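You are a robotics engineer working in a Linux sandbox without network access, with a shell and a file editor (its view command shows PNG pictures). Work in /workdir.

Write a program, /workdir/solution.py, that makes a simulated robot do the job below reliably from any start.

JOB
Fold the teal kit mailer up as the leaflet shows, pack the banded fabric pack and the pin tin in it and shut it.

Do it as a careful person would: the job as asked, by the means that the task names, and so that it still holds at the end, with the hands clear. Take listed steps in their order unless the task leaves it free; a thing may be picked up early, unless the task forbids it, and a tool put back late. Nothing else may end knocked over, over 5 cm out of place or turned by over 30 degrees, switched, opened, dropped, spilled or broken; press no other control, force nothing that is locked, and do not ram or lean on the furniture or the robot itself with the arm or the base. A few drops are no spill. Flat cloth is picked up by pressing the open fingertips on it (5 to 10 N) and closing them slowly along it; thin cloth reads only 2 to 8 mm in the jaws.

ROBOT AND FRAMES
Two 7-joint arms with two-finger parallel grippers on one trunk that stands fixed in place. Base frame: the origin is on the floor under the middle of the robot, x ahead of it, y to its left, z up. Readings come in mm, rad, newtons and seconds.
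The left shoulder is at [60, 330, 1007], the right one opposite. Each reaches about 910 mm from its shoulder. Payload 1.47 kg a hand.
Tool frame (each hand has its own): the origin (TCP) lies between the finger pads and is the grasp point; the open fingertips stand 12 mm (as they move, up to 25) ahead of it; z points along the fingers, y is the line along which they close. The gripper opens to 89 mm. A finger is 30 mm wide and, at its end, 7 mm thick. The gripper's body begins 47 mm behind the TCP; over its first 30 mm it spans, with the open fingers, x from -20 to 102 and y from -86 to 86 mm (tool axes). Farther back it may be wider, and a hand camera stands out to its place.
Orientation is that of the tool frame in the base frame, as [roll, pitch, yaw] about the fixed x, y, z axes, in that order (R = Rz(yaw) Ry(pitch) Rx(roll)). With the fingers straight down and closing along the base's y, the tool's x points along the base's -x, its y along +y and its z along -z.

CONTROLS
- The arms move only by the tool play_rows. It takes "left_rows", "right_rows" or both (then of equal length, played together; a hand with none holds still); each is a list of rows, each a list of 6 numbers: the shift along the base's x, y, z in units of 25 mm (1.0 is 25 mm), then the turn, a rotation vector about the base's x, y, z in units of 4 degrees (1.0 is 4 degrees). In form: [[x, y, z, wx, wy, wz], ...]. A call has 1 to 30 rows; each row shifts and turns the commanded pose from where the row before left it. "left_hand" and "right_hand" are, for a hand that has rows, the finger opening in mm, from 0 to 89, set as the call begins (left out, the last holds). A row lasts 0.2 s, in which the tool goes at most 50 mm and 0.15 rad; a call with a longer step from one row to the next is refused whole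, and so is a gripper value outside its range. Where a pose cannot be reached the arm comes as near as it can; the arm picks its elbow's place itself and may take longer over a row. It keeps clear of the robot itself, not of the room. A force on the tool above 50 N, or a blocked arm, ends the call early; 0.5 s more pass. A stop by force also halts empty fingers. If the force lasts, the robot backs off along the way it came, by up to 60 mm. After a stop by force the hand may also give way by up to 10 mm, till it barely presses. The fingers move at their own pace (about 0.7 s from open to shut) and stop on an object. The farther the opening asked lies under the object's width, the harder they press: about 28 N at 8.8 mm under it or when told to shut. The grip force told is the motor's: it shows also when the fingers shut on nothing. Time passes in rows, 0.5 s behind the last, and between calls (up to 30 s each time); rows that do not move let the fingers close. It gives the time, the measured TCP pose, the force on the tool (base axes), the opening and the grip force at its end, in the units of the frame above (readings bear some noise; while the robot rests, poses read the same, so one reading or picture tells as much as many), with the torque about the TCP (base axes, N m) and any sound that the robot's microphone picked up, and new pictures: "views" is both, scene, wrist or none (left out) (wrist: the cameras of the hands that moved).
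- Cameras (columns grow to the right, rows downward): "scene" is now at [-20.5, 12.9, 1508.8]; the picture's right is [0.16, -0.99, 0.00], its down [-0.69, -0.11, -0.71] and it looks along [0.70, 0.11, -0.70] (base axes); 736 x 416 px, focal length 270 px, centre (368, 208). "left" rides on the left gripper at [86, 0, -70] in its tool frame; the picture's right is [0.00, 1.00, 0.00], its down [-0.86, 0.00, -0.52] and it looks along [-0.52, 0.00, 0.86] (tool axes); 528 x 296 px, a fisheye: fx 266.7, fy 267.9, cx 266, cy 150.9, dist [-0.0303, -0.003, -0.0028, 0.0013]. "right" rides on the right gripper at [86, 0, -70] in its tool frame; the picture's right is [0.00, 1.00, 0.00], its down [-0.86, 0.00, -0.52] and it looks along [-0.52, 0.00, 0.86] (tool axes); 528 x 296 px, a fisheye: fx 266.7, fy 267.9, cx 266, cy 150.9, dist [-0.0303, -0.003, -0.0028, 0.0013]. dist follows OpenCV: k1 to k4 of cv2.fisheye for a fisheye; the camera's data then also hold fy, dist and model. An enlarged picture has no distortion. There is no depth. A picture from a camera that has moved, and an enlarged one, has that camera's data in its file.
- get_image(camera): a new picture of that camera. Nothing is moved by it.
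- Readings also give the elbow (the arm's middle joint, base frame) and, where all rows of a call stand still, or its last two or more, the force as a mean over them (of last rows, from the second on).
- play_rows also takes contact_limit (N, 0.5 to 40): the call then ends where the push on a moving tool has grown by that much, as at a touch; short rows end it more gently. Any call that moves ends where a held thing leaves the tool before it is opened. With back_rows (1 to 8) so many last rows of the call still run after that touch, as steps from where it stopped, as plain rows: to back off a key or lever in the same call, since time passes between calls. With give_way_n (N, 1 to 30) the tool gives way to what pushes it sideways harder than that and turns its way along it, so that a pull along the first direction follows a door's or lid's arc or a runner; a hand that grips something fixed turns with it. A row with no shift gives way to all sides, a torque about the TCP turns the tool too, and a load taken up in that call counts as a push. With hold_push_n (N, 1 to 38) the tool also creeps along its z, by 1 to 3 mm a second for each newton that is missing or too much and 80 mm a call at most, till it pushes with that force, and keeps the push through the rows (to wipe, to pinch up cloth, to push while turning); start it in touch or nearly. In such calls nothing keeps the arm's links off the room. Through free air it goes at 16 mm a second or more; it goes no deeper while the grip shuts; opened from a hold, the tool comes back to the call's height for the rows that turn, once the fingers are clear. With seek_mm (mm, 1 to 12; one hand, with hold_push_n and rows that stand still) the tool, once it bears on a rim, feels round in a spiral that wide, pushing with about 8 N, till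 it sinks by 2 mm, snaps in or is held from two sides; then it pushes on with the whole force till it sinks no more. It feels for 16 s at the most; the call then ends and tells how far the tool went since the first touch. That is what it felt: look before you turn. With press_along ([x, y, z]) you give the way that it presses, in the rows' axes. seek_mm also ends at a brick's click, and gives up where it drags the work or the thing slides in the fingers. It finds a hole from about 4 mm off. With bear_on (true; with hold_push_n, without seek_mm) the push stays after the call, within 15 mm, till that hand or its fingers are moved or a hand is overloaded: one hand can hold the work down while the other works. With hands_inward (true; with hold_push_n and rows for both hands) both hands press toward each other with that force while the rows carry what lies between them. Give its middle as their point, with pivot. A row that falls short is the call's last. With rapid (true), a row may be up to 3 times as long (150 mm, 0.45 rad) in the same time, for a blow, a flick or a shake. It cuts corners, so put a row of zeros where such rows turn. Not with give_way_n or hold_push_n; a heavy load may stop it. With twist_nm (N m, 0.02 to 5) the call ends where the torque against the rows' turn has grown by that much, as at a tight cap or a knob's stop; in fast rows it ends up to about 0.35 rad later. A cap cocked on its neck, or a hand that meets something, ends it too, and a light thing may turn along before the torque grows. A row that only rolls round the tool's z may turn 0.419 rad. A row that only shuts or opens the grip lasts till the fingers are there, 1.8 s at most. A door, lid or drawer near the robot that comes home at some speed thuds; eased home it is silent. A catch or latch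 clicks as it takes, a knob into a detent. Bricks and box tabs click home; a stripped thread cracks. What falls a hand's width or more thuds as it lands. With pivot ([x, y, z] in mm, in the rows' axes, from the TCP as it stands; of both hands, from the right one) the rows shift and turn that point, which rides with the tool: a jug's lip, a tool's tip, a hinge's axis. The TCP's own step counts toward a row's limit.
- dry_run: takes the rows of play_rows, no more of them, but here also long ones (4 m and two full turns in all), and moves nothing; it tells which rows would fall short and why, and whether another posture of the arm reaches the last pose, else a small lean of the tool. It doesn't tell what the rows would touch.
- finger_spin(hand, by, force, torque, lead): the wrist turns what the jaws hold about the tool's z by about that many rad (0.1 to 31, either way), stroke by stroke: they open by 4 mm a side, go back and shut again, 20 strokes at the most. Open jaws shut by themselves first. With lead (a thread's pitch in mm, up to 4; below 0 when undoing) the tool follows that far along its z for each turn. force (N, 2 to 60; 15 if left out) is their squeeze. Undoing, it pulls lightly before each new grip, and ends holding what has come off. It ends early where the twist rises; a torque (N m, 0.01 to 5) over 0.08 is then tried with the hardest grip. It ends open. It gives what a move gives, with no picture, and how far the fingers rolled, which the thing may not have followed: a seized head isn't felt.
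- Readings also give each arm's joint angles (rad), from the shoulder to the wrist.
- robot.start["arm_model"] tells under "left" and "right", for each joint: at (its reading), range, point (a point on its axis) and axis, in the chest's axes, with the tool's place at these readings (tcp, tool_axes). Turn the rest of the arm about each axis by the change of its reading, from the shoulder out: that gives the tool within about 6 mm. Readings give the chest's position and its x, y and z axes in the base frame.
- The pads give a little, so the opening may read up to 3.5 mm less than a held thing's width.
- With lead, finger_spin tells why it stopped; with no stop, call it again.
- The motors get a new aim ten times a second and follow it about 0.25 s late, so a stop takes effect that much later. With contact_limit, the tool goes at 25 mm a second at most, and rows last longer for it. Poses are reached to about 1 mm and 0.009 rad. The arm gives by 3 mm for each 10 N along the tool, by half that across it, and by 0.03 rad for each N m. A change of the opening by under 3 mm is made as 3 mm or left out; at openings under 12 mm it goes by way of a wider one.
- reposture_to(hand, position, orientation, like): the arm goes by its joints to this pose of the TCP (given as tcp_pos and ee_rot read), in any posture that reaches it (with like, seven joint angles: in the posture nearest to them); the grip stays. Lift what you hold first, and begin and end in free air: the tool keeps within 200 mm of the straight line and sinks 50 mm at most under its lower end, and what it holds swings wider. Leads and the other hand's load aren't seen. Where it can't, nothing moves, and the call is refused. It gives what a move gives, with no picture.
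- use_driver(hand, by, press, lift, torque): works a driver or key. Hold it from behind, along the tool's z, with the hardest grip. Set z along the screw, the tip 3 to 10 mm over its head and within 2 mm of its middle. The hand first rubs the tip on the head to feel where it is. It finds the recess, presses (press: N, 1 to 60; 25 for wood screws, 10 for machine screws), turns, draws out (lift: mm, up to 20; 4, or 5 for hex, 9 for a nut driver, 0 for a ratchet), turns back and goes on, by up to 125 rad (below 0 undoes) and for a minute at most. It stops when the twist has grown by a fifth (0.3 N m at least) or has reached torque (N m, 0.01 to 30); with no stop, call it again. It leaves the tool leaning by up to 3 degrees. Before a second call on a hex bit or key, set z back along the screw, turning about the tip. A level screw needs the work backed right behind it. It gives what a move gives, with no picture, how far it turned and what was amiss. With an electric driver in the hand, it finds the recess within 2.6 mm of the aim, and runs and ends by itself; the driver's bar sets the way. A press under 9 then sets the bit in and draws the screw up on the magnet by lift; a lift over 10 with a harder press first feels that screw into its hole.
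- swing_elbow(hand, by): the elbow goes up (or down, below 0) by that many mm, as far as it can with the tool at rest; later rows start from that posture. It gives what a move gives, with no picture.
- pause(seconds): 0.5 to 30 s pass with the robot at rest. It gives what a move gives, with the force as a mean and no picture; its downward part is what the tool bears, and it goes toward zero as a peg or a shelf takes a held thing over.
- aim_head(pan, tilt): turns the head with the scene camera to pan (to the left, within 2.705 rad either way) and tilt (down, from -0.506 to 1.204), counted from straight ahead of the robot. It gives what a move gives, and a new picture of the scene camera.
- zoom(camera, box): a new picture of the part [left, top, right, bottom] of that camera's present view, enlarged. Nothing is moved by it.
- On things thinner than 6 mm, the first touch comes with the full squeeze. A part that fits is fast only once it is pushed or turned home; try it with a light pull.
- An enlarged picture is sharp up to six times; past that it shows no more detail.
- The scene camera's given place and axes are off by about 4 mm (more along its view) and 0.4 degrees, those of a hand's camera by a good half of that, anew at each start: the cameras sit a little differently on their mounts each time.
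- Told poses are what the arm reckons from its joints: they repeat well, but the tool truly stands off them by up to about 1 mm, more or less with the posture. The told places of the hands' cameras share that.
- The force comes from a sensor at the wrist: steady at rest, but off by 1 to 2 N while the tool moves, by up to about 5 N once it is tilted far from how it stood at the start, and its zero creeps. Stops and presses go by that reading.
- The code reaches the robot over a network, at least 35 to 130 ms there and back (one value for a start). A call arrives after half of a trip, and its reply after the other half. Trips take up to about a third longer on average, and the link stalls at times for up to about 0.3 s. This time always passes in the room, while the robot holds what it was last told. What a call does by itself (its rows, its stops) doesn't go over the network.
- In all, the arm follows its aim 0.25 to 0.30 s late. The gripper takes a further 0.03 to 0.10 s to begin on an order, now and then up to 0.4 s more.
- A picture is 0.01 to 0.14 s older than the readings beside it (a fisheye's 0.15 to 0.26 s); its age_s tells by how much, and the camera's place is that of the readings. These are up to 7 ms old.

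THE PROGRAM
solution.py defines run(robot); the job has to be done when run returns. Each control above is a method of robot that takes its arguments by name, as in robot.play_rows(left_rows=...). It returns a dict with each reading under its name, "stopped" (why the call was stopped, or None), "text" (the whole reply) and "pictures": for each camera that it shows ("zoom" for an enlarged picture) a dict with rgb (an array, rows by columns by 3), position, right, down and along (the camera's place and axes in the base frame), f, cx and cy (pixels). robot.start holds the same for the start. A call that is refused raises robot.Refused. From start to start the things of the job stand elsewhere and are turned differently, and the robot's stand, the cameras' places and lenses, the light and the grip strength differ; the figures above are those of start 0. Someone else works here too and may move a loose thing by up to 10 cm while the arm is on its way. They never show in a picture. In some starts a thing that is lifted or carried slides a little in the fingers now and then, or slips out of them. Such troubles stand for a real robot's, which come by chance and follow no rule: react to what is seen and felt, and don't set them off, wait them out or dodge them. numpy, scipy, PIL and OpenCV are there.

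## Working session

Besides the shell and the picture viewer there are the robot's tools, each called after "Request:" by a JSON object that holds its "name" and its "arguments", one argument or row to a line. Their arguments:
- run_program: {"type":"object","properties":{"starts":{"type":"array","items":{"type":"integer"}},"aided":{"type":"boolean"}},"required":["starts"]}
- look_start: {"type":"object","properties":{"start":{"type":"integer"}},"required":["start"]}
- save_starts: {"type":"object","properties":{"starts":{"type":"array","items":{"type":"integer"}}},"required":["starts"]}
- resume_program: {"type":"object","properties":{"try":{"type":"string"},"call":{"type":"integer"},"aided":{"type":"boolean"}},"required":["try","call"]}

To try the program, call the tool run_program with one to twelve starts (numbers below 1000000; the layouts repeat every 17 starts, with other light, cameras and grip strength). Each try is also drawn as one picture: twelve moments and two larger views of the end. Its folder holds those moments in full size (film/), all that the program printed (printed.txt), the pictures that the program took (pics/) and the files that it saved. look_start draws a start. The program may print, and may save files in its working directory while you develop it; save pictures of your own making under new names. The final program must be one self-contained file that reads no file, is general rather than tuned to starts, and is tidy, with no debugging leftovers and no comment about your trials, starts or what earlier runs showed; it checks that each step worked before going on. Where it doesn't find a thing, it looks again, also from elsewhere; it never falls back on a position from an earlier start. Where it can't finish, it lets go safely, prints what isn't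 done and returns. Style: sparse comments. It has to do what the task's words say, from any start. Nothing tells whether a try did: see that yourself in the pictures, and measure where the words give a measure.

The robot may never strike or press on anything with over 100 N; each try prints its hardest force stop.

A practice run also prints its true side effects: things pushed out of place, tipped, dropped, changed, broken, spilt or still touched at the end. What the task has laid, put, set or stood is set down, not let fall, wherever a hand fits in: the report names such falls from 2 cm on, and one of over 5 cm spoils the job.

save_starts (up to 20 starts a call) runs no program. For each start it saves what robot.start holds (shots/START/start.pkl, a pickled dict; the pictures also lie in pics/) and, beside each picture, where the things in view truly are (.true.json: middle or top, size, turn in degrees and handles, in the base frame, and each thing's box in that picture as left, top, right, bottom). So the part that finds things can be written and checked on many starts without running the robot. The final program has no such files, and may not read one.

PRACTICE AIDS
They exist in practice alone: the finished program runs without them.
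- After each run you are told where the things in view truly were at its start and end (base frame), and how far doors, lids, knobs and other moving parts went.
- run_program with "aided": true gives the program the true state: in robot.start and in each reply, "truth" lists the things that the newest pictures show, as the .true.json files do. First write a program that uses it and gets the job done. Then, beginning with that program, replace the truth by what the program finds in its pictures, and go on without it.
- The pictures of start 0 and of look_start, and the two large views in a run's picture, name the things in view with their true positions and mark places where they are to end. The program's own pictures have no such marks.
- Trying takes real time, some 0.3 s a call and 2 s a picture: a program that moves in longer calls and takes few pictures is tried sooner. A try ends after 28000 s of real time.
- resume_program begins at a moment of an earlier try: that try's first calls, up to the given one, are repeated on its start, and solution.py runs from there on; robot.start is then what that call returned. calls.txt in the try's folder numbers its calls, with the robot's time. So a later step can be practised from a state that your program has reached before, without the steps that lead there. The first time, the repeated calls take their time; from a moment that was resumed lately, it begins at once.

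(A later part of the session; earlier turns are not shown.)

Request:
{"name": "run_program", "arguments": {
  "starts": [102,109,146,113,138,143,156,157],
  "aided": true
}}

```text
start 102: the program ran to its end; ended at 834 s after 395 calls; force stops 0; side effects: none; picture: runs/060_start102/film.png
truly, at the start (base frame, mm): teal kit mailer middle [599.0, 100.0, 741.0], turned -86.0 degrees; banded fabric pack middle [642.0, 407.0, 749.0], turned -108.0 degrees; teal kit mailer inside top [603.0, 101.0, 743.0], turned -86.0 degrees; pin tin middle [687.0, -250.0, 749.0], turned -109.0 degrees; teal kit mailer left front ear middle [505.0, 204.0, 741.0], turned to -0.0 degrees (shut 90.0, open 0.0); teal kit mailer front wall middle [511.0, 95.0, 741.0], turned to 0.0 degrees (shut 90.0, open 0.0); teal kit mailer left wall top middle [589.0, 255.0, 741.0], turned to 0.0 degrees (shut 90.0, open 0.0); teal kit mailer left outer wall middle [591.0, 220.0, 741.0], turned to -0.0 degrees (shut 90.0, open 0.0); teal kit mailer left inner wall middle [586.0, 289.0, 741.0], turned to 0.0 degrees (shut 90.0, open 0.0); teal kit mailer right front ear middle [520.0, -15.0, 741.0], turned to -0.0 degrees (shut 90.0, open 0.0); teal kit mailer left back ear middle [678.0, 216.0, 741.0], turned to 0.0 degrees (shut 90.0, open 0.0)
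truly, at the end (base frame, mm): teal kit mailer middle [513.0, -2.0, 741.0], turned -90.0 degrees; banded fabric pack middle [516.0, 29.0, 752.0], turned -180.0 degrees; teal kit mailer inside top [517.0, -2.0, 743.0], turned -90.0 degrees; pin tin middle [526.0, -470.0, 749.0], turned -60.0 degrees; teal kit mailer right lid wing middle [570.0, -102.0, 860.0], turned to -0.2 degrees (shut 90.0, open 0.0); teal kit mailer left lid wing middle [571.0, 98.0, 860.0], turned to 1.1 degrees (shut 90.0, open 0.0); teal kit mailer right wall top middle [512.0, -87.0, 804.0], turned to 93.0 degrees (shut 90.0, open 0.0); teal kit mailer left wall top middle [513.0, 84.0, 805.0], turned to 90.1 degrees (shut 90.0, open 0.0); teal kit mailer right front ear middle [480.0, -87.0, 772.0], turned to 89.5 degrees (shut 90.0, open 0.0); teal kit mailer left front ear middle [481.0, 84.0, 772.0], turned to 89.5 degrees (shut 90.0, open 0.0); teal kit mailer right outer wall middle [512.0, -90.0, 773.0], turned to 89.6 degrees (shut 90.0, open 0.0); teal kit mailer left outer wall middle [513.0, 87.0, 773.0], turned to 89.6 degrees (shut 90.0, open 0.0); teal kit mailer right inner wall middle [512.0, -83.0, 773.0], turned to 86.4 degrees (shut 90.0, open 0.0); teal kit mailer left inner wall middle [513.0, 80.0, 774.0], turned to 89.3 degrees (shut 90.0, open 0.0); teal kit mailer left back ear middle [545.0, 83.0, 772.0], turned to 89.5 degrees (shut 90.0, open 0.0); teal kit mailer tuck flap middle [572.0, -2.0, 942.0], turned to 0.0 degrees (shut 90.0, open 0.0)
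truly, parts that move: teal kit mailer left front ear turns from 90 (shut) to 0 (open) degrees: -0 at the start, -9.6 to 159.4 on the way, 89.5 at the end; teal kit mailer front wall turns from 90 (shut) to 0 (open) degrees: 0 at the start, 0 to 139.5 on the way, 89.1 at the end; teal kit mailer left wall top turns from 90 (shut) to 0 (open) degrees: 0 at the start, 0 to 98.9 on the way, 90.1 at the end; teal kit mailer left outer wall turns from 90 (shut) to 0 (open) degrees: -0 at the start, -0 to 90.4 on the way, 89.6 at the end; teal kit mailer left inner wall turns from 90 (shut) to 0 (open) degrees: 0 at the start, 0 to 107.7 on the way, 89.3 at the end; teal kit mailer right front ear turns from 90 (shut) to 0 (open) degrees: -0 at the start, -9.6 to 160.9 on the way, 89.5 at the end; teal kit mailer left back ear turns from 90 (shut) to 0 (open) degrees: 0 at the start, -41 to 159.2 on the way, 89.5 at the end; teal kit mailer right inner wall turns from 90 (shut) to 0 (open) degrees: 0 at the start, 0 to 108.3 on the way, 86.4 at the end
Trouble: the pin tin has been moved
Trouble: the pin tin has been moved
Trouble: the pin tin has been moved
Trouble: the pin tin has been moved
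Not done: pack the pin tin, fold the left wing, fold the right wing, fold the tuck flap, shut the lid

start 109: the program ran to its end; ended at 901 s after 437 calls; force stops 0; side effects: none; picture: runs/060_start109/film.png
truly, at the start (base frame, mm): teal kit mailer middle [516.0, 34.0, 741.0], turned -117.0 degrees; banded fabric pack middle [550.0, 393.0, 749.0], turned -160.0 degrees; teal kit mailer inside top [520.0, 32.0, 743.0], turned -117.0 degrees; pin tin middle [610.0, -235.0, 749.0], turned -65.0 degrees; teal kit mailer left inner wall middle [601.0, 203.0, 741.0], turned to 0.0 degrees (shut 90.0, open 0.0); teal kit mailer left wall top middle [586.0, 172.0, 741.0], turned to 0.0 degrees (shut 90.0, open 0.0); teal kit mailer left front ear middle [488.0, 171.0, 741.0], turned to -0.0 degrees (shut 90.0, open 0.0); teal kit mailer left outer wall middle [570.0, 141.0, 741.0], turned to -0.0 degrees (shut 90.0, open 0.0); red napkin middle [745.0, 474.0, 762.0], its own corners [[656.0, 559.0, 759.0], [655.0, 394.0, 744.0], [824.0, 393.0, 771.0], [820.0, 559.0, 779.0]], 42% lying open; teal kit mailer left back ear middle [643.0, 93.0, 741.0], turned to 0.0 degrees (shut 90.0, open 0.0); teal kit mailer front wall middle [438.0, 74.0, 741.0], turned to 0.0 degrees (shut 90.0, open 0.0); napkin tray middle [827.0, 475.0, 760.0], turned -90.0 degrees; teal kit mailer left lid wing middle [717.0, 45.0, 741.0], turned to 0.0 degrees (shut 90.0, open 0.0); teal kit mailer back wall middle [595.0, -5.0, 741.0], turned to -0.0 degrees (shut 90.0, open 0.0)
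truly, at the end (base frame, mm): teal kit mailer middle [492.0, 2.0, 741.0], turned -91.0 degrees; banded fabric pack middle [497.0, 34.0, 752.0], turned -180.0 degrees; teal kit mailer inside top [496.0, 2.0, 743.0], turned -91.0 degrees; pin tin middle [499.0, -34.0, 752.0], turned -1.0 degrees; teal kit mailer left wall top middle [494.0, 87.0, 805.0], turned to 89.2 degrees (shut 90.0, open 0.0); teal kit mailer right wall top middle [490.0, -84.0, 804.0], turned to 92.9 degrees (shut 90.0, open 0.0); teal kit mailer left front ear middle [462.0, 87.0, 772.0], turned to 89.5 degrees (shut 90.0, open 0.0); teal kit mailer right front ear middle [459.0, -83.0, 772.0], turned to 89.5 degrees (shut 90.0, open 0.0); teal kit mailer left outer wall middle [494.0, 90.0, 773.0], turned to 89.6 degrees (shut 90.0, open 0.0); teal kit mailer right outer wall middle [490.0, -87.0, 773.0], turned to 89.6 degrees (shut 90.0, open 0.0); teal kit mailer left inner wall middle [494.0, 83.0, 774.0], turned to 90.2 degrees (shut 90.0, open 0.0); teal kit mailer left lid wing middle [494.0, 76.0, 781.0], turned to 97.6 degrees (shut 90.0, open 0.0); teal kit mailer right inner wall middle [490.0, -80.0, 773.0], turned to 86.5 degrees (shut 90.0, open 0.0); teal kit mailer right lid wing middle [491.0, -72.0, 781.0], turned to 99.1 degrees (shut 90.0, open 0.0); teal kit mailer left back ear middle [525.0, 86.0, 771.0], turned to 89.5 degrees (shut 90.0, open 0.0); teal kit mailer right back ear middle [521.0, -84.0, 771.0], turned to 89.5 degrees (shut 90.0, open 0.0)
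truly, parts that move: teal kit mailer left inner wall turns from 90 (shut) to 0 (open) degrees: 0 at the start, 0 to 108.9 on the way, 90.2 at the end; teal kit mailer left wall top turns from 90 (shut) to 0 (open) degrees: 0 at the start, 0 to 93.2 on the way, 89.2 at the end; teal kit mailer left front ear turns from 90 (shut) to 0 (open) degrees: -0 at the start, -4.8 to 162.6 on the way, 89.5 at the end; teal kit mailer left outer wall turns from 90 (shut) to 0 (open) degrees: -0 at the start, -0.1 to 90.4 on the way, 89.6 at the end; teal kit mailer left back ear turns from 90 (shut) to 0 (open) degrees: 0 at the start, -40.8 to 155.9 on the way, 89.5 at the end; teal kit mailer front wall turns from 90 (shut) to 0 (open) degrees: 0 at the start, 0 to 137.1 on the way, 89.2 at the end; teal kit mailer left lid wing turns from 90 (shut) to 0 (open) degrees: 0 at the start, -0.4 to 164.3 on the way, 97.6 at the end; teal kit mailer back wall turns from 90 (shut) to 0 (open) degrees: -0 at the start, -0.1 to 150.9 on the way, 91.1 at the end
The mailer is folded, packed and shut.

start 146: the program ran to its end; ended at 954 s after 455 calls; force stops 0; side effects: none; picture: runs/060_start146/film.png
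truly, at the start (base frame, mm): teal kit mailer middle [603.0, -150.0, 741.0], turned -119.0 degrees; banded fabric pack middle [601.0, 136.0, 749.0], turned -69.0 degrees; teal kit mailer inside top [607.0, -152.0, 743.0], turned -119.0 degrees; pin tin middle [614.0, -425.0, 749.0], turned -80.0 degrees; teal kit mailer right inner wall middle [510.0, -315.0, 741.0], turned to 0.0 degrees (shut 90.0, open 0.0); teal kit mailer right wall top middle [527.0, -285.0, 741.0], turned to 0.0 degrees (shut 90.0, open 0.0); teal kit mailer right outer wall middle [544.0, -255.0, 741.0], turned to -0.0 degrees (shut 90.0, open 0.0); teal kit mailer right front ear middle [474.0, -203.0, 741.0], turned to -0.0 degrees (shut 90.0, open 0.0); teal kit mailer right back ear middle [625.0, -289.0, 741.0], turned to 0.0 degrees (shut 90.0, open 0.0); teal kit mailer left front ear middle [582.0, -12.0, 741.0], turned to -0.0 degrees (shut 90.0, open 0.0); teal kit mailer right lid wing middle [706.0, -324.0, 741.0], turned to 0.0 degrees (shut 90.0, open 0.0); teal kit mailer front wall middle [527.0, -107.0, 741.0], turned to 0.0 degrees (shut 90.0, open 0.0); teal kit mailer left wall top middle [680.0, -15.0, 741.0], turned to 0.0 degrees (shut 90.0, open 0.0); teal kit mailer left inner wall middle [696.0, 14.0, 741.0], turned to 0.0 degrees (shut 90.0, open 0.0); teal kit mailer left outer wall middle [662.0, -46.0, 741.0], turned to -0.0 degrees (shut 90.0, open 0.0); teal kit mailer back wall middle [680.0, -194.0, 741.0], turned to -0.0 degrees (shut 90.0, open 0.0)
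truly, at the end (base frame, mm): teal kit mailer middle [485.0, 1.0, 741.0], turned -91.0 degrees; banded fabric pack middle [490.0, 32.0, 752.0], turned 179.0 degrees; teal kit mailer inside top [489.0, 1.0, 743.0], turned -91.0 degrees; pin tin middle [487.0, -35.0, 752.0], turned 0.0 degrees; teal kit mailer left wall top middle [486.0, 86.0, 804.0], turned to 91.8 degrees (shut 90.0, open 0.0); teal kit mailer right wall top middle [485.0, -84.0, 804.0], turned to 92.8 degrees (shut 90.0, open 0.0); teal kit mailer left front ear middle [454.0, 86.0, 772.0], turned to 89.5 degrees (shut 90.0, open 0.0); teal kit mailer right front ear middle [453.0, -84.0, 772.0], turned to 89.5 degrees (shut 90.0, open 0.0); teal kit mailer left outer wall middle [486.0, 89.0, 773.0], turned to 89.6 degrees (shut 90.0, open 0.0); teal kit mailer right outer wall middle [485.0, -88.0, 773.0], turned to 89.6 degrees (shut 90.0, open 0.0); teal kit mailer left inner wall middle [486.0, 82.0, 773.0], turned to 87.5 degrees (shut 90.0, open 0.0); teal kit mailer right inner wall middle [485.0, -80.0, 773.0], turned to 86.5 degrees (shut 90.0, open 0.0); teal kit mailer left lid wing middle [486.0, 75.0, 781.0], turned to 98.2 degrees (shut 90.0, open 0.0); teal kit mailer right lid wing middle [485.0, -73.0, 781.0], turned to 98.5 degrees (shut 90.0, open 0.0); teal kit mailer left back ear middle [517.0, 86.0, 771.0], turned to 89.5 degrees (shut 90.0, open 0.0); teal kit mailer right back ear middle [515.0, -84.0, 771.0], turned to 89.5 degrees (shut 90.0, open 0.0)
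truly, parts that move: teal kit mailer right inner wall turns from 90 (shut) to 0 (open) degrees: 0 at the start, 0 to 110.3 on the way, 86.5 at the end; teal kit mailer right wall top turns from 90 (shut) to 0 (open) degrees: 0 at the start, -0.6 to 99.6 on the way, 92.8 at the end; teal kit mailer right outer wall turns from 90 (shut) to 0 (open) degrees: -0 at the start, -0.1 to 90.4 on the way, 89.6 at the end; teal kit mailer right front ear turns from 90 (shut) to 0 (open) degrees: -0 at the start, -4.4 to 161 on the way, 89.5 at the end; teal kit mailer right back ear turns from 90 (shut) to 0 (open) degrees: 0 at the start, -40.7 to 158.5 on the way, 89.5 at the end; teal kit mailer left front ear turns from 90 (shut) to 0 (open) degrees: -0 at the start, -4.4 to 160.6 on the way, 89.5 at the end; teal kit mailer right lid wing turns from 90 (shut) to 0 (open) degrees: 0 at the start, 0 to 165.6 on the way, 98.5 at the end; teal kit mailer front wall turns from 90 (shut) to 0 (open) degrees: 0 at the start, -0.1 to 136.8 on the way, 89.3 at the end
The mailer is folded, packed and shut.

start 113: the program ran to its end; ended at 928 s after 443 calls; force stops 0; side effects: none; picture: runs/060_start113/film.png
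truly, at the start (base frame, mm): teal kit mailer middle [554.0, -34.0, 741.0], turned -62.0 degrees; banded fabric pack middle [580.0, 302.0, 749.0], turned 102.0 degrees; teal kit mailer inside top [557.0, -32.0, 743.0], turned -62.0 degrees; pin tin middle [607.0, -306.0, 749.0], turned -82.0 degrees; teal kit mailer left inner wall middle [466.0, 133.0, 741.0], turned to 0.0 degrees (shut 90.0, open 0.0); teal kit mailer left wall top middle [482.0, 103.0, 741.0], turned to 0.0 degrees (shut 90.0, open 0.0); teal kit mailer left outer wall middle [498.0, 72.0, 741.0], turned to -0.0 degrees (shut 90.0, open 0.0); teal kit mailer left front ear middle [426.0, 23.0, 741.0], turned to -0.0 degrees (shut 90.0, open 0.0); teal kit mailer left back ear middle [579.0, 103.0, 741.0], turned to 0.0 degrees (shut 90.0, open 0.0); teal kit mailer right front ear middle [528.0, -172.0, 741.0], turned to -0.0 degrees (shut 90.0, open 0.0); teal kit mailer front wall middle [476.0, -75.0, 741.0], turned to 0.0 degrees (shut 90.0, open 0.0); teal kit mailer left lid wing middle [662.0, 136.0, 741.0], turned to 0.0 degrees (shut 90.0, open 0.0); teal kit mailer back wall middle [632.0, 7.0, 741.0], turned to -0.0 degrees (shut 90.0, open 0.0); teal kit mailer right outer wall middle [609.0, -140.0, 741.0], turned to -0.0 degrees (shut 90.0, open 0.0); teal kit mailer right wall top middle [626.0, -171.0, 741.0], turned to 0.0 degrees (shut 90.0, open 0.0); teal kit mailer lid middle [708.0, 47.0, 741.0], turned to -0.0 degrees (shut 90.0, open 0.0)
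truly, at the end (base frame, mm): teal kit mailer middle [490.0, 3.0, 741.0], turned -91.0 degrees; banded fabric pack middle [494.0, 33.0, 752.0], turned 1.0 degrees; teal kit mailer inside top [494.0, 3.0, 743.0], turned -91.0 degrees; pin tin middle [489.0, -34.0, 752.0], turned -1.0 degrees; teal kit mailer left wall top middle [492.0, 88.0, 805.0], turned to 90.1 degrees (shut 90.0, open 0.0); teal kit mailer right wall top middle [488.0, -83.0, 804.0], turned to 92.3 degrees (shut 90.0, open 0.0); teal kit mailer left front ear middle [460.0, 88.0, 772.0], turned to 89.5 degrees (shut 90.0, open 0.0); teal kit mailer left outer wall middle [492.0, 91.0, 773.0], turned to 89.6 degrees (shut 90.0, open 0.0); teal kit mailer right front ear middle [457.0, -82.0, 772.0], turned to 89.5 degrees (shut 90.0, open 0.0); teal kit mailer right outer wall middle [488.0, -86.0, 773.0], turned to 89.6 degrees (shut 90.0, open 0.0); teal kit mailer left inner wall middle [492.0, 84.0, 774.0], turned to 89.2 degrees (shut 90.0, open 0.0); teal kit mailer left lid wing middle [492.0, 76.0, 781.0], turned to 98.0 degrees (shut 90.0, open 0.0); teal kit mailer right inner wall middle [489.0, -79.0, 773.0], turned to 87.0 degrees (shut 90.0, open 0.0); teal kit mailer right lid wing middle [489.0, -71.0, 781.0], turned to 98.0 degrees (shut 90.0, open 0.0); teal kit mailer left back ear middle [523.0, 87.0, 771.0], turned to 89.5 degrees (shut 90.0, open 0.0); teal kit mailer right back ear middle [519.0, -83.0, 771.0], turned to 89.5 degrees (shut 90.0, open 0.0)
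truly, parts that move: teal kit mailer left inner wall turns from 90 (shut) to 0 (open) degrees: 0 at the start, 0 to 109 on the way, 89.2 at the end; teal kit mailer left wall top turns from 90 (shut) to 0 (open) degrees: 0 at the start, 0 to 98.8 on the way, 90.1 at the end; teal kit mailer left outer wall turns from 90 (shut) to 0 (open) degrees: -0 at the start, -0 to 90.4 on the way, 89.6 at the end; teal kit mailer left front ear turns from 90 (shut) to 0 (open) degrees: -0 at the start, -6.5 to 160 on the way, 89.5 at the end; teal kit mailer left back ear turns from 90 (shut) to 0 (open) degrees: 0 at the start, -39.5 to 160.7 on the way, 89.5 at the end; teal kit mailer right front ear turns from 90 (shut) to 0 (open) degrees: -0 at the start, -6.5 to 159.6 on the way, 89.5 at the end; teal kit mailer front wall turns from 90 (shut) to 0 (open) degrees: 0 at the start, 0 to 138 on the way, 89.3 at the end; teal kit mailer left lid wing turns from 90 (shut) to 0 (open) degrees: 0 at the start, -0.1 to 164.8 on the way, 98 at the end
The mailer is folded, packed and shut.

start 138: the program ran to its end; ended at 968 s after 446 calls; force stops 0; side effects: none; picture: runs/060_start138/film.png
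truly, at the start (base frame, mm): teal kit mailer middle [534.0, -6.0, 741.0], turned -121.0 degrees; banded fabric pack middle [571.0, 269.0, 749.0], turned -20.0 degrees; teal kit mailer inside top [538.0, -8.0, 743.0], turned -121.0 degrees; pin tin middle [629.0, -307.0, 749.0], turned -73.0 degrees; teal kit mailer left front ear middle [516.0, 133.0, 741.0], turned to -0.0 degrees (shut 90.0, open 0.0); teal kit mailer front wall middle [459.0, 39.0, 741.0], turned to 0.0 degrees (shut 90.0, open 0.0); teal kit mailer left outer wall middle [596.0, 97.0, 741.0], turned to -0.0 degrees (shut 90.0, open 0.0); teal kit mailer left wall top middle [614.0, 127.0, 741.0], turned to 0.0 degrees (shut 90.0, open 0.0); teal kit mailer left inner wall middle [631.0, 156.0, 741.0], turned to 0.0 degrees (shut 90.0, open 0.0); teal kit mailer right front ear middle [403.0, -56.0, 741.0], turned to -0.0 degrees (shut 90.0, open 0.0); teal kit mailer right inner wall middle [437.0, -168.0, 741.0], turned to 0.0 degrees (shut 90.0, open 0.0); teal kit mailer right wall top middle [455.0, -139.0, 741.0], turned to 0.0 degrees (shut 90.0, open 0.0); teal kit mailer right outer wall middle [472.0, -109.0, 741.0], turned to -0.0 degrees (shut 90.0, open 0.0); teal kit mailer left back ear middle [665.0, 44.0, 741.0], turned to 0.0 degrees (shut 90.0, open 0.0); teal kit mailer right back ear middle [552.0, -145.0, 741.0], turned to 0.0 degrees (shut 90.0, open 0.0); teal kit mailer back wall middle [610.0, -51.0, 741.0], turned to -0.0 degrees (shut 90.0, open 0.0)
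truly, at the end (base frame, mm): teal kit mailer middle [489.0, 0.0, 741.0], turned -89.0 degrees; banded fabric pack middle [493.0, 32.0, 752.0], turned -180.0 degrees; teal kit mailer inside top [493.0, 0.0, 743.0], turned -89.0 degrees; teal kit mailer left wall top middle [488.0, 85.0, 805.0], turned to 90.3 degrees (shut 90.0, open 0.0); teal kit mailer right wall top middle [490.0, -85.0, 804.0], turned to 92.9 degrees (shut 90.0, open 0.0); teal kit mailer left front ear middle [457.0, 85.0, 772.0], turned to 89.5 degrees (shut 90.0, open 0.0); teal kit mailer right front ear middle [458.0, -85.0, 772.0], turned to 89.5 degrees (shut 90.0, open 0.0); teal kit mailer left outer wall middle [488.0, 89.0, 773.0], turned to 89.6 degrees (shut 90.0, open 0.0); teal kit mailer right outer wall middle [490.0, -88.0, 773.0], turned to 89.6 degrees (shut 90.0, open 0.0); teal kit mailer left inner wall middle [488.0, 81.0, 773.0], turned to 89.0 degrees (shut 90.0, open 0.0); teal kit mailer right inner wall middle [490.0, -81.0, 773.0], turned to 86.4 degrees (shut 90.0, open 0.0); teal kit mailer left lid wing middle [489.0, 74.0, 780.0], turned to 98.1 degrees (shut 90.0, open 0.0); teal kit mailer right lid wing middle [490.0, -74.0, 780.0], turned to 98.2 degrees (shut 90.0, open 0.0); teal kit mailer left back ear middle [519.0, 85.0, 771.0], turned to 89.5 degrees (shut 90.0, open 0.0); teal kit mailer right back ear middle [521.0, -85.0, 771.0], turned to 89.5 degrees (shut 90.0, open 0.0); teal kit mailer lid middle [489.0, 0.0, 803.0], turned to 90.6 degrees (shut 90.0, open 0.0)
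truly, parts that move: teal kit mailer left front ear turns from 90 (shut) to 0 (open) degrees: -0 at the start, -6.8 to 160.3 on the way, 89.5 at the end; teal kit mailer front wall turns from 90 (shut) to 0 (open) degrees: 0 at the start, -0.1 to 138.1 on the way, 89.2 at the end; teal kit mailer left outer wall turns from 90 (shut) to 0 (open) degrees: -0 at the start, -0 to 90.4 on the way, 89.6 at the end; teal kit mailer left wall top turns from 90 (shut) to 0 (open) degrees: 0 at the start, -0.1 to 98.3 on the way, 90.3 at the end; teal kit mailer left inner wall turns from 90 (shut) to 0 (open) degrees: 0 at the start, 0 to 107.5 on the way, 89 at the end; teal kit mailer right front ear turns from 90 (shut) to 0 (open) degrees: -0 at the start, -6.8 to 161.1 on the way, 89.5 at the end; teal kit mailer right inner wall turns from 90 (shut) to 0 (open) degrees: 0 at the start, 0 to 110.2 on the way, 86.4 at the end; teal kit mailer right wall top turns from 90 (shut) to 0 (open) degrees: 0 at the start, -0.6 to 99.5 on the way, 92.9 at the end
The mailer is folded, packed and shut.

start 143: the program ran to its end; ended at 906 s after 437 calls; force stops 0; side effects: none; picture: runs/060_start143/film.png
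truly, at the start (base frame, mm): teal kit mailer middle [516.0, 34.0, 741.0], turned -117.0 degrees; banded fabric pack middle [550.0, 393.0, 749.0], turned -160.0 degrees; teal kit mailer inside top [520.0, 32.0, 743.0], turned -117.0 degrees; pin tin middle [610.0, -235.0, 749.0], turned -65.0 degrees; teal kit mailer right front ear middle [389.0, -25.0, 741.0], turned to -0.0 degrees (shut 90.0, open 0.0); teal kit mailer right wall top middle [447.0, -104.0, 741.0], turned to 0.0 degrees (shut 90.0, open 0.0); teal kit mailer right inner wall middle [431.0, -135.0, 741.0], turned to 0.0 degrees (shut 90.0, open 0.0); teal kit mailer right outer wall middle [462.0, -73.0, 741.0], turned to -0.0 degrees (shut 90.0, open 0.0); teal kit mailer left front ear middle [488.0, 171.0, 741.0], turned to -0.0 degrees (shut 90.0, open 0.0); teal kit mailer right back ear middle [544.0, -103.0, 741.0], turned to 0.0 degrees (shut 90.0, open 0.0); teal kit mailer front wall middle [438.0, 74.0, 741.0], turned to 0.0 degrees (shut 90.0, open 0.0); teal kit mailer left outer wall middle [570.0, 141.0, 741.0], turned to -0.0 degrees (shut 90.0, open 0.0); teal kit mailer left wall top middle [586.0, 172.0, 741.0], turned to 0.0 degrees (shut 90.0, open 0.0); teal kit mailer left inner wall middle [601.0, 203.0, 741.0], turned to 0.0 degrees (shut 90.0, open 0.0); teal kit mailer back wall middle [595.0, -5.0, 741.0], turned to -0.0 degrees (shut 90.0, open 0.0); teal kit mailer right lid wing middle [627.0, -134.0, 741.0], turned to 0.0 degrees (shut 90.0, open 0.0)
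truly, at the end (base frame, mm): teal kit mailer middle [491.0, 2.0, 741.0], turned -91.0 degrees; banded fabric pack middle [495.0, 32.0, 752.0], turned -179.0 degrees; teal kit mailer inside top [495.0, 2.0, 743.0], turned -91.0 degrees; pin tin middle [490.0, -35.0, 752.0], turned -1.0 degrees; teal kit mailer left wall top middle [492.0, 87.0, 804.0], turned to 91.6 degrees (shut 90.0, open 0.0); teal kit mailer right wall top middle [489.0, -83.0, 804.0], turned to 92.9 degrees (shut 90.0, open 0.0); teal kit mailer left front ear middle [460.0, 88.0, 772.0], turned to 89.5 degrees (shut 90.0, open 0.0); teal kit mailer right front ear middle [457.0, -82.0, 772.0], turned to 89.5 degrees (shut 90.0, open 0.0); teal kit mailer left outer wall middle [492.0, 91.0, 773.0], turned to 89.6 degrees (shut 90.0, open 0.0); teal kit mailer right outer wall middle [489.0, -86.0, 773.0], turned to 89.6 degrees (shut 90.0, open 0.0); teal kit mailer left inner wall middle [492.0, 84.0, 773.0], turned to 87.8 degrees (shut 90.0, open 0.0); teal kit mailer right inner wall middle [489.0, -79.0, 773.0], turned to 86.4 degrees (shut 90.0, open 0.0); teal kit mailer left lid wing middle [493.0, 75.0, 780.0], turned to 99.6 degrees (shut 90.0, open 0.0); teal kit mailer right lid wing middle [490.0, -72.0, 780.0], turned to 96.2 degrees (shut 90.0, open 0.0); teal kit mailer left back ear middle [523.0, 87.0, 771.0], turned to 89.5 degrees (shut 90.0, open 0.0); teal kit mailer right back ear middle [520.0, -83.0, 771.0], turned to 89.5 degrees (shut 90.0, open 0.0)
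truly, parts that move: teal kit mailer right front ear turns from 90 (shut) to 0 (open) degrees: -0 at the start, -7 to 160.3 on the way, 89.5 at the end; teal kit mailer right wall top turns from 90 (shut) to 0 (open) degrees: 0 at the start, -0.6 to 99.4 on the way, 92.9 at the end; teal kit mailer right inner wall turns from 90 (shut) to 0 (open) degrees: 0 at the start, 0 to 106.1 on the way, 86.4 at the end; teal kit mailer right outer wall turns from 90 (shut) to 0 (open) degrees: -0 at the start, -0 to 90.4 on the way, 89.6 at the end; teal kit mailer left front ear turns from 90 (shut) to 0 (open) degrees: -0 at the start, -7 to 158.7 on the way, 89.5 at the end; teal kit mailer right back ear turns from 90 (shut) to 0 (open) degrees: 0 at the start, -40 to 156.9 on the way, 89.5 at the end; teal kit mailer front wall turns from 90 (shut) to 0 (open) degrees: 0 at the start, 0 to 138.3 on the way, 89.2 at the end; teal kit mailer left outer wall turns from 90 (shut) to 0 (open) degrees: -0 at the start, -0 to 90.4 on the way, 89.6 at the end
The mailer is folded, packed and shut.

start 156: the program ran to its end; ended at 958 s after 455 calls; force stops 0; side effects: none; picture: runs/060_start156/film.png
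truly, at the start (base frame, mm): teal kit mailer middle [577.0, 17.0, 741.0], turned -139.0 degrees; banded fabric pack middle [586.0, 312.0, 749.0], turned -56.0 degrees; teal kit mailer inside top [579.0, 14.0, 743.0], turned -139.0 degrees; pin tin middle [617.0, -327.0, 749.0], turned -86.0 degrees; teal kit mailer right inner wall middle [433.0, -106.0, 741.0], turned to 0.0 degrees (shut 90.0, open 0.0); teal kit mailer right wall top middle [459.0, -84.0, 741.0], turned to 0.0 degrees (shut 90.0, open 0.0); teal kit mailer right outer wall middle [486.0, -61.0, 741.0], turned to -0.0 degrees (shut 90.0, open 0.0); teal kit mailer right back ear middle [550.0, -121.0, 741.0], turned to 0.0 degrees (shut 90.0, open 0.0); teal kit mailer right front ear middle [437.0, 11.0, 741.0], turned to -0.0 degrees (shut 90.0, open 0.0); teal kit mailer right lid wing middle [614.0, -181.0, 741.0], turned to 0.0 degrees (shut 90.0, open 0.0); teal kit mailer back wall middle [634.0, -50.0, 741.0], turned to -0.0 degrees (shut 90.0, open 0.0); teal kit mailer front wall middle [520.0, 83.0, 741.0], turned to 0.0 degrees (shut 90.0, open 0.0); teal kit mailer lid middle [690.0, -116.0, 741.0], turned to -0.0 degrees (shut 90.0, open 0.0); teal kit mailer tuck flap middle [744.0, -178.0, 741.0], turned to -0.0 degrees (shut 90.0, open 0.0); teal kit mailer left back ear middle [717.0, 23.0, 741.0], turned to 0.0 degrees (shut 90.0, open 0.0); teal kit mailer left outer wall middle [668.0, 95.0, 741.0], turned to -0.0 degrees (shut 90.0, open 0.0)
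truly, at the end (base frame, mm): teal kit mailer middle [492.0, 1.0, 741.0], turned -91.0 degrees; banded fabric pack middle [496.0, 32.0, 752.0], turned -179.0 degrees; teal kit mailer inside top [496.0, 1.0, 743.0], turned -91.0 degrees; pin tin middle [494.0, -36.0, 752.0], turned -1.0 degrees; teal kit mailer left wall top middle [493.0, 86.0, 804.0], turned to 90.5 degrees (shut 90.0, open 0.0); teal kit mailer right wall top middle [490.0, -85.0, 804.0], turned to 92.9 degrees (shut 90.0, open 0.0); teal kit mailer left front ear middle [461.0, 86.0, 772.0], turned to 89.5 degrees (shut 90.0, open 0.0); teal kit mailer right front ear middle [458.0, -84.0, 772.0], turned to 89.5 degrees (shut 90.0, open 0.0); teal kit mailer left outer wall middle [493.0, 89.0, 773.0], turned to 89.6 degrees (shut 90.0, open 0.0); teal kit mailer right outer wall middle [490.0, -88.0, 773.0], turned to 89.6 degrees (shut 90.0, open 0.0); teal kit mailer left inner wall middle [493.0, 82.0, 773.0], turned to 88.8 degrees (shut 90.0, open 0.0); teal kit mailer right inner wall middle [490.0, -81.0, 773.0], turned to 86.4 degrees (shut 90.0, open 0.0); teal kit mailer left lid wing middle [493.0, 74.0, 780.0], turned to 98.0 degrees (shut 90.0, open 0.0); teal kit mailer right lid wing middle [491.0, -73.0, 780.0], turned to 97.9 degrees (shut 90.0, open 0.0); teal kit mailer left back ear middle [524.0, 85.0, 771.0], turned to 89.5 degrees (shut 90.0, open 0.0); teal kit mailer right back ear middle [521.0, -85.0, 771.0], turned to 89.5 degrees (shut 90.0, open 0.0)
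truly, parts that move: teal kit mailer right inner wall turns from 90 (shut) to 0 (open) degrees: 0 at the start, -0.1 to 106.3 on the way, 86.4 at the end; teal kit mailer right wall top turns from 90 (shut) to 0 (open) degrees: 0 at the start, -0.6 to 99.6 on the way, 92.9 at the end; teal kit mailer right outer wall turns from 90 (shut) to 0 (open) degrees: -0 at the start, -0.1 to 90.4 on the way, 89.6 at the end; teal kit mailer right back ear turns from 90 (shut) to 0 (open) degrees: 0 at the start, -40 to 158.4 on the way, 89.5 at the end; teal kit mailer right front ear turns from 90 (shut) to 0 (open) degrees: -0 at the start, -10.1 to 159.4 on the way, 89.5 at the end; teal kit mailer right lid wing turns from 90 (shut) to 0 (open) degrees: 0 at the start, 0 to 164.6 on the way, 97.9 at the end; teal kit mailer back wall turns from 90 (shut) to 0 (open) degrees: -0 at the start, -0.1 to 150.8 on the way, 91 at the end; teal kit mailer front wall turns from 90 (shut) to 0 (open) degrees: 0 at the start, 0 to 139.7 on the way, 89.3 at the end
The mailer is folded, packed and shut.

start 157: the program ran to its end; ended at 986 s after 473 calls; force stops 0; side effects: none; picture: runs/060_start157/film.png
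truly, at the start (base frame, mm): teal kit mailer middle [629.0, -136.0, 741.0], turned 17.0 degrees; banded fabric pack middle [552.0, 222.0, 749.0], turned -69.0 degrees; teal kit mailer inside top [628.0, -132.0, 743.0], turned 17.0 degrees; pin tin middle [632.0, -372.0, 749.0], turned -121.0 degrees; teal kit mailer tuck flap middle [555.0, 111.0, 741.0], turned to -0.0 degrees (shut 90.0, open 0.0); teal kit mailer left lid wing middle [483.0, 3.0, 741.0], turned to 0.0 degrees (shut 90.0, open 0.0); teal kit mailer left front ear middle [549.0, -250.0, 741.0], turned to -0.0 degrees (shut 90.0, open 0.0); teal kit mailer lid middle [579.0, 31.0, 741.0], turned to -0.0 degrees (shut 90.0, open 0.0); teal kit mailer left back ear middle [499.0, -84.0, 741.0], turned to 0.0 degrees (shut 90.0, open 0.0); teal kit mailer front wall middle [655.0, -220.0, 741.0], turned to 0.0 degrees (shut 90.0, open 0.0); teal kit mailer left wall top middle [481.0, -180.0, 741.0], turned to 0.0 degrees (shut 90.0, open 0.0); teal kit mailer left inner wall middle [448.0, -190.0, 741.0], turned to 0.0 degrees (shut 90.0, open 0.0); teal kit mailer left outer wall middle [515.0, -170.0, 741.0], turned to -0.0 degrees (shut 90.0, open 0.0); teal kit mailer back wall middle [604.0, -51.0, 741.0], turned to -0.0 degrees (shut 90.0, open 0.0); teal kit mailer right lid wing middle [675.0, 61.0, 741.0], turned to 0.0 degrees (shut 90.0, open 0.0); teal kit mailer right back ear middle [710.0, -21.0, 741.0], turned to 0.0 degrees (shut 90.0, open 0.0)
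truly, at the end (base frame, mm): teal kit mailer middle [487.0, 1.0, 741.0], turned -91.0 degrees; banded fabric pack middle [491.0, 33.0, 752.0], turned 180.0 degrees; teal kit mailer inside top [491.0, 1.0, 743.0], turned -91.0 degrees; pin tin middle [487.0, -34.0, 752.0], turned -1.0 degrees; teal kit mailer left wall top middle [488.0, 86.0, 804.0], turned to 92.4 degrees (shut 90.0, open 0.0); teal kit mailer right wall top middle [485.0, -84.0, 804.0], turned to 92.8 degrees (shut 90.0, open 0.0); teal kit mailer left front ear middle [456.0, 87.0, 772.0], turned to 89.5 degrees (shut 90.0, open 0.0); teal kit mailer right front ear middle [454.0, -83.0, 772.0], turned to 89.5 degrees (shut 90.0, open 0.0); teal kit mailer left outer wall middle [488.0, 90.0, 773.0], turned to 89.6 degrees (shut 90.0, open 0.0); teal kit mailer right outer wall middle [485.0, -87.0, 773.0], turned to 89.6 degrees (shut 90.0, open 0.0); teal kit mailer left inner wall middle [488.0, 83.0, 773.0], turned to 86.9 degrees (shut 90.0, open 0.0); teal kit mailer right inner wall middle [486.0, -80.0, 773.0], turned to 86.5 degrees (shut 90.0, open 0.0); teal kit mailer left lid wing middle [489.0, 75.0, 780.0], turned to 97.0 degrees (shut 90.0, open 0.0); teal kit mailer right lid wing middle [486.0, -73.0, 780.0], turned to 96.8 degrees (shut 90.0, open 0.0); teal kit mailer right back ear middle [516.0, -84.0, 771.0], turned to 89.5 degrees (shut 90.0, open 0.0); teal kit mailer left back ear middle [519.0, 86.0, 771.0], turned to 89.5 degrees (shut 90.0, open 0.0)
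truly, parts that move: teal kit mailer tuck flap turns from 90 (shut) to 0 (open) degrees: -0 at the start, -0.9 to 112.7 on the way, 88.9 at the end; teal kit mailer left lid wing turns from 90 (shut) to 0 (open) degrees: 0 at the start, 0 to 163.2 on the way, 97 at the end; teal kit mailer left front ear turns from 90 (shut) to 0 (open) degrees: -0 at the start, -5.2 to 160.9 on the way, 89.5 at the end; teal kit mailer lid turns from 90 (shut) to 0 (open) degrees: -0 at the start, -1.3 to 90.7 on the way, 90.7 at the end; teal kit mailer left back ear turns from 90 (shut) to 0 (open) degrees: 0 at the start, -41.6 to 157.9 on the way, 89.5 at the end; teal kit mailer front wall turns from 90 (shut) to 0 (open) degrees: 0 at the start, 0 to 137.4 on the way, 89.3 at the end; teal kit mailer left wall top turns from 90 (shut) to 0 (open) degrees: 0 at the start, 0 to 98.9 on the way, 92.4 at the end; teal kit mailer left inner wall turns from 90 (shut) to 0 (open) degrees: 0 at the start, 0 to 108.2 on the way, 86.9 at the end
The mailer is folded, packed and shut.
```

```bash
cd /workdir; ls dev runs | head -120; wc -l dev/*.py
```

```text
dev:
a_motion.py
b_blank.py
build.sh
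c_vision.py
clear.py
core.py
d_poses.py
dbg.py
e_job.py
exp1.py
final.py
ld.py
lg.sh
lib.py
mk.sh
mont.py
old
ov.py
st.py
steps.py
sum.sh
t1.py
t2.py
t_crop.py
t_items.py
t_light.py
t_pink.py
vis.py
vision.py
z_dev.py

runs:
002_start0
003_start0
004_start0
005_start0
006_start0
007_start0
008_start0
009_start0
010_start0
011_start0
012_start0
013_start0
014_start0
015_start0
015_start9
016_start0
017_start0
018_start0
019_start0
019_start4
020_start4
021_start4
022_start4
023_start4
024_start4
025_start4
026_start4
027_start4
028_start4
029_start4
030_start4
031_start4
032_start4
033_start4
034_start4
035_start4
036_start4
037_start4
038_start4
039_start4
040_start4
041_start4
042_start4
043_start4
044_start0
044_start11
044_start4
044_start8
045_start0
045_start11
045_start4
045_start8
046_start11
047_start11
048_start0
048_start13
048_start8
049_start1
049_start10
049_start12
049_start14
049_start15
049_start16
049_start2
049_start21
049_start3
049_start5
049_start6
049_start7
050_start2
051_start2
052_start14
052_start2
052_start3
052_start7
053_start14
054_start14
055_start21
055_start3
056_start17
056_start18
056_start22
056_start23
056_start25
056_start26
056_start27
056_start28
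   199 dev/a_motion.py
    35 dev/b_blank.py
   136 dev/c_vision.py
   112 dev/clear.py
   189 dev/core.py
    85 dev/d_poses.py
    61 dev/dbg.py
   490 dev/e_job.py
    39 dev/exp1.py
   945 dev/final.py
    61 dev/ld.py
   136 dev/lib.py
    11 dev/mont.py
    20 dev/ov.py
     7 dev/st.py
   378 dev/steps.py
    10 dev/t1.py
    11 dev/t2.py
    12 dev/t_crop.py
    13 dev/t_items.py
    15 dev/t_light.py
    26 dev/t_pink.py
    18 dev/vis.py
   100 dev/vision.py
    98 dev/z_dev.py
  3207 total
```

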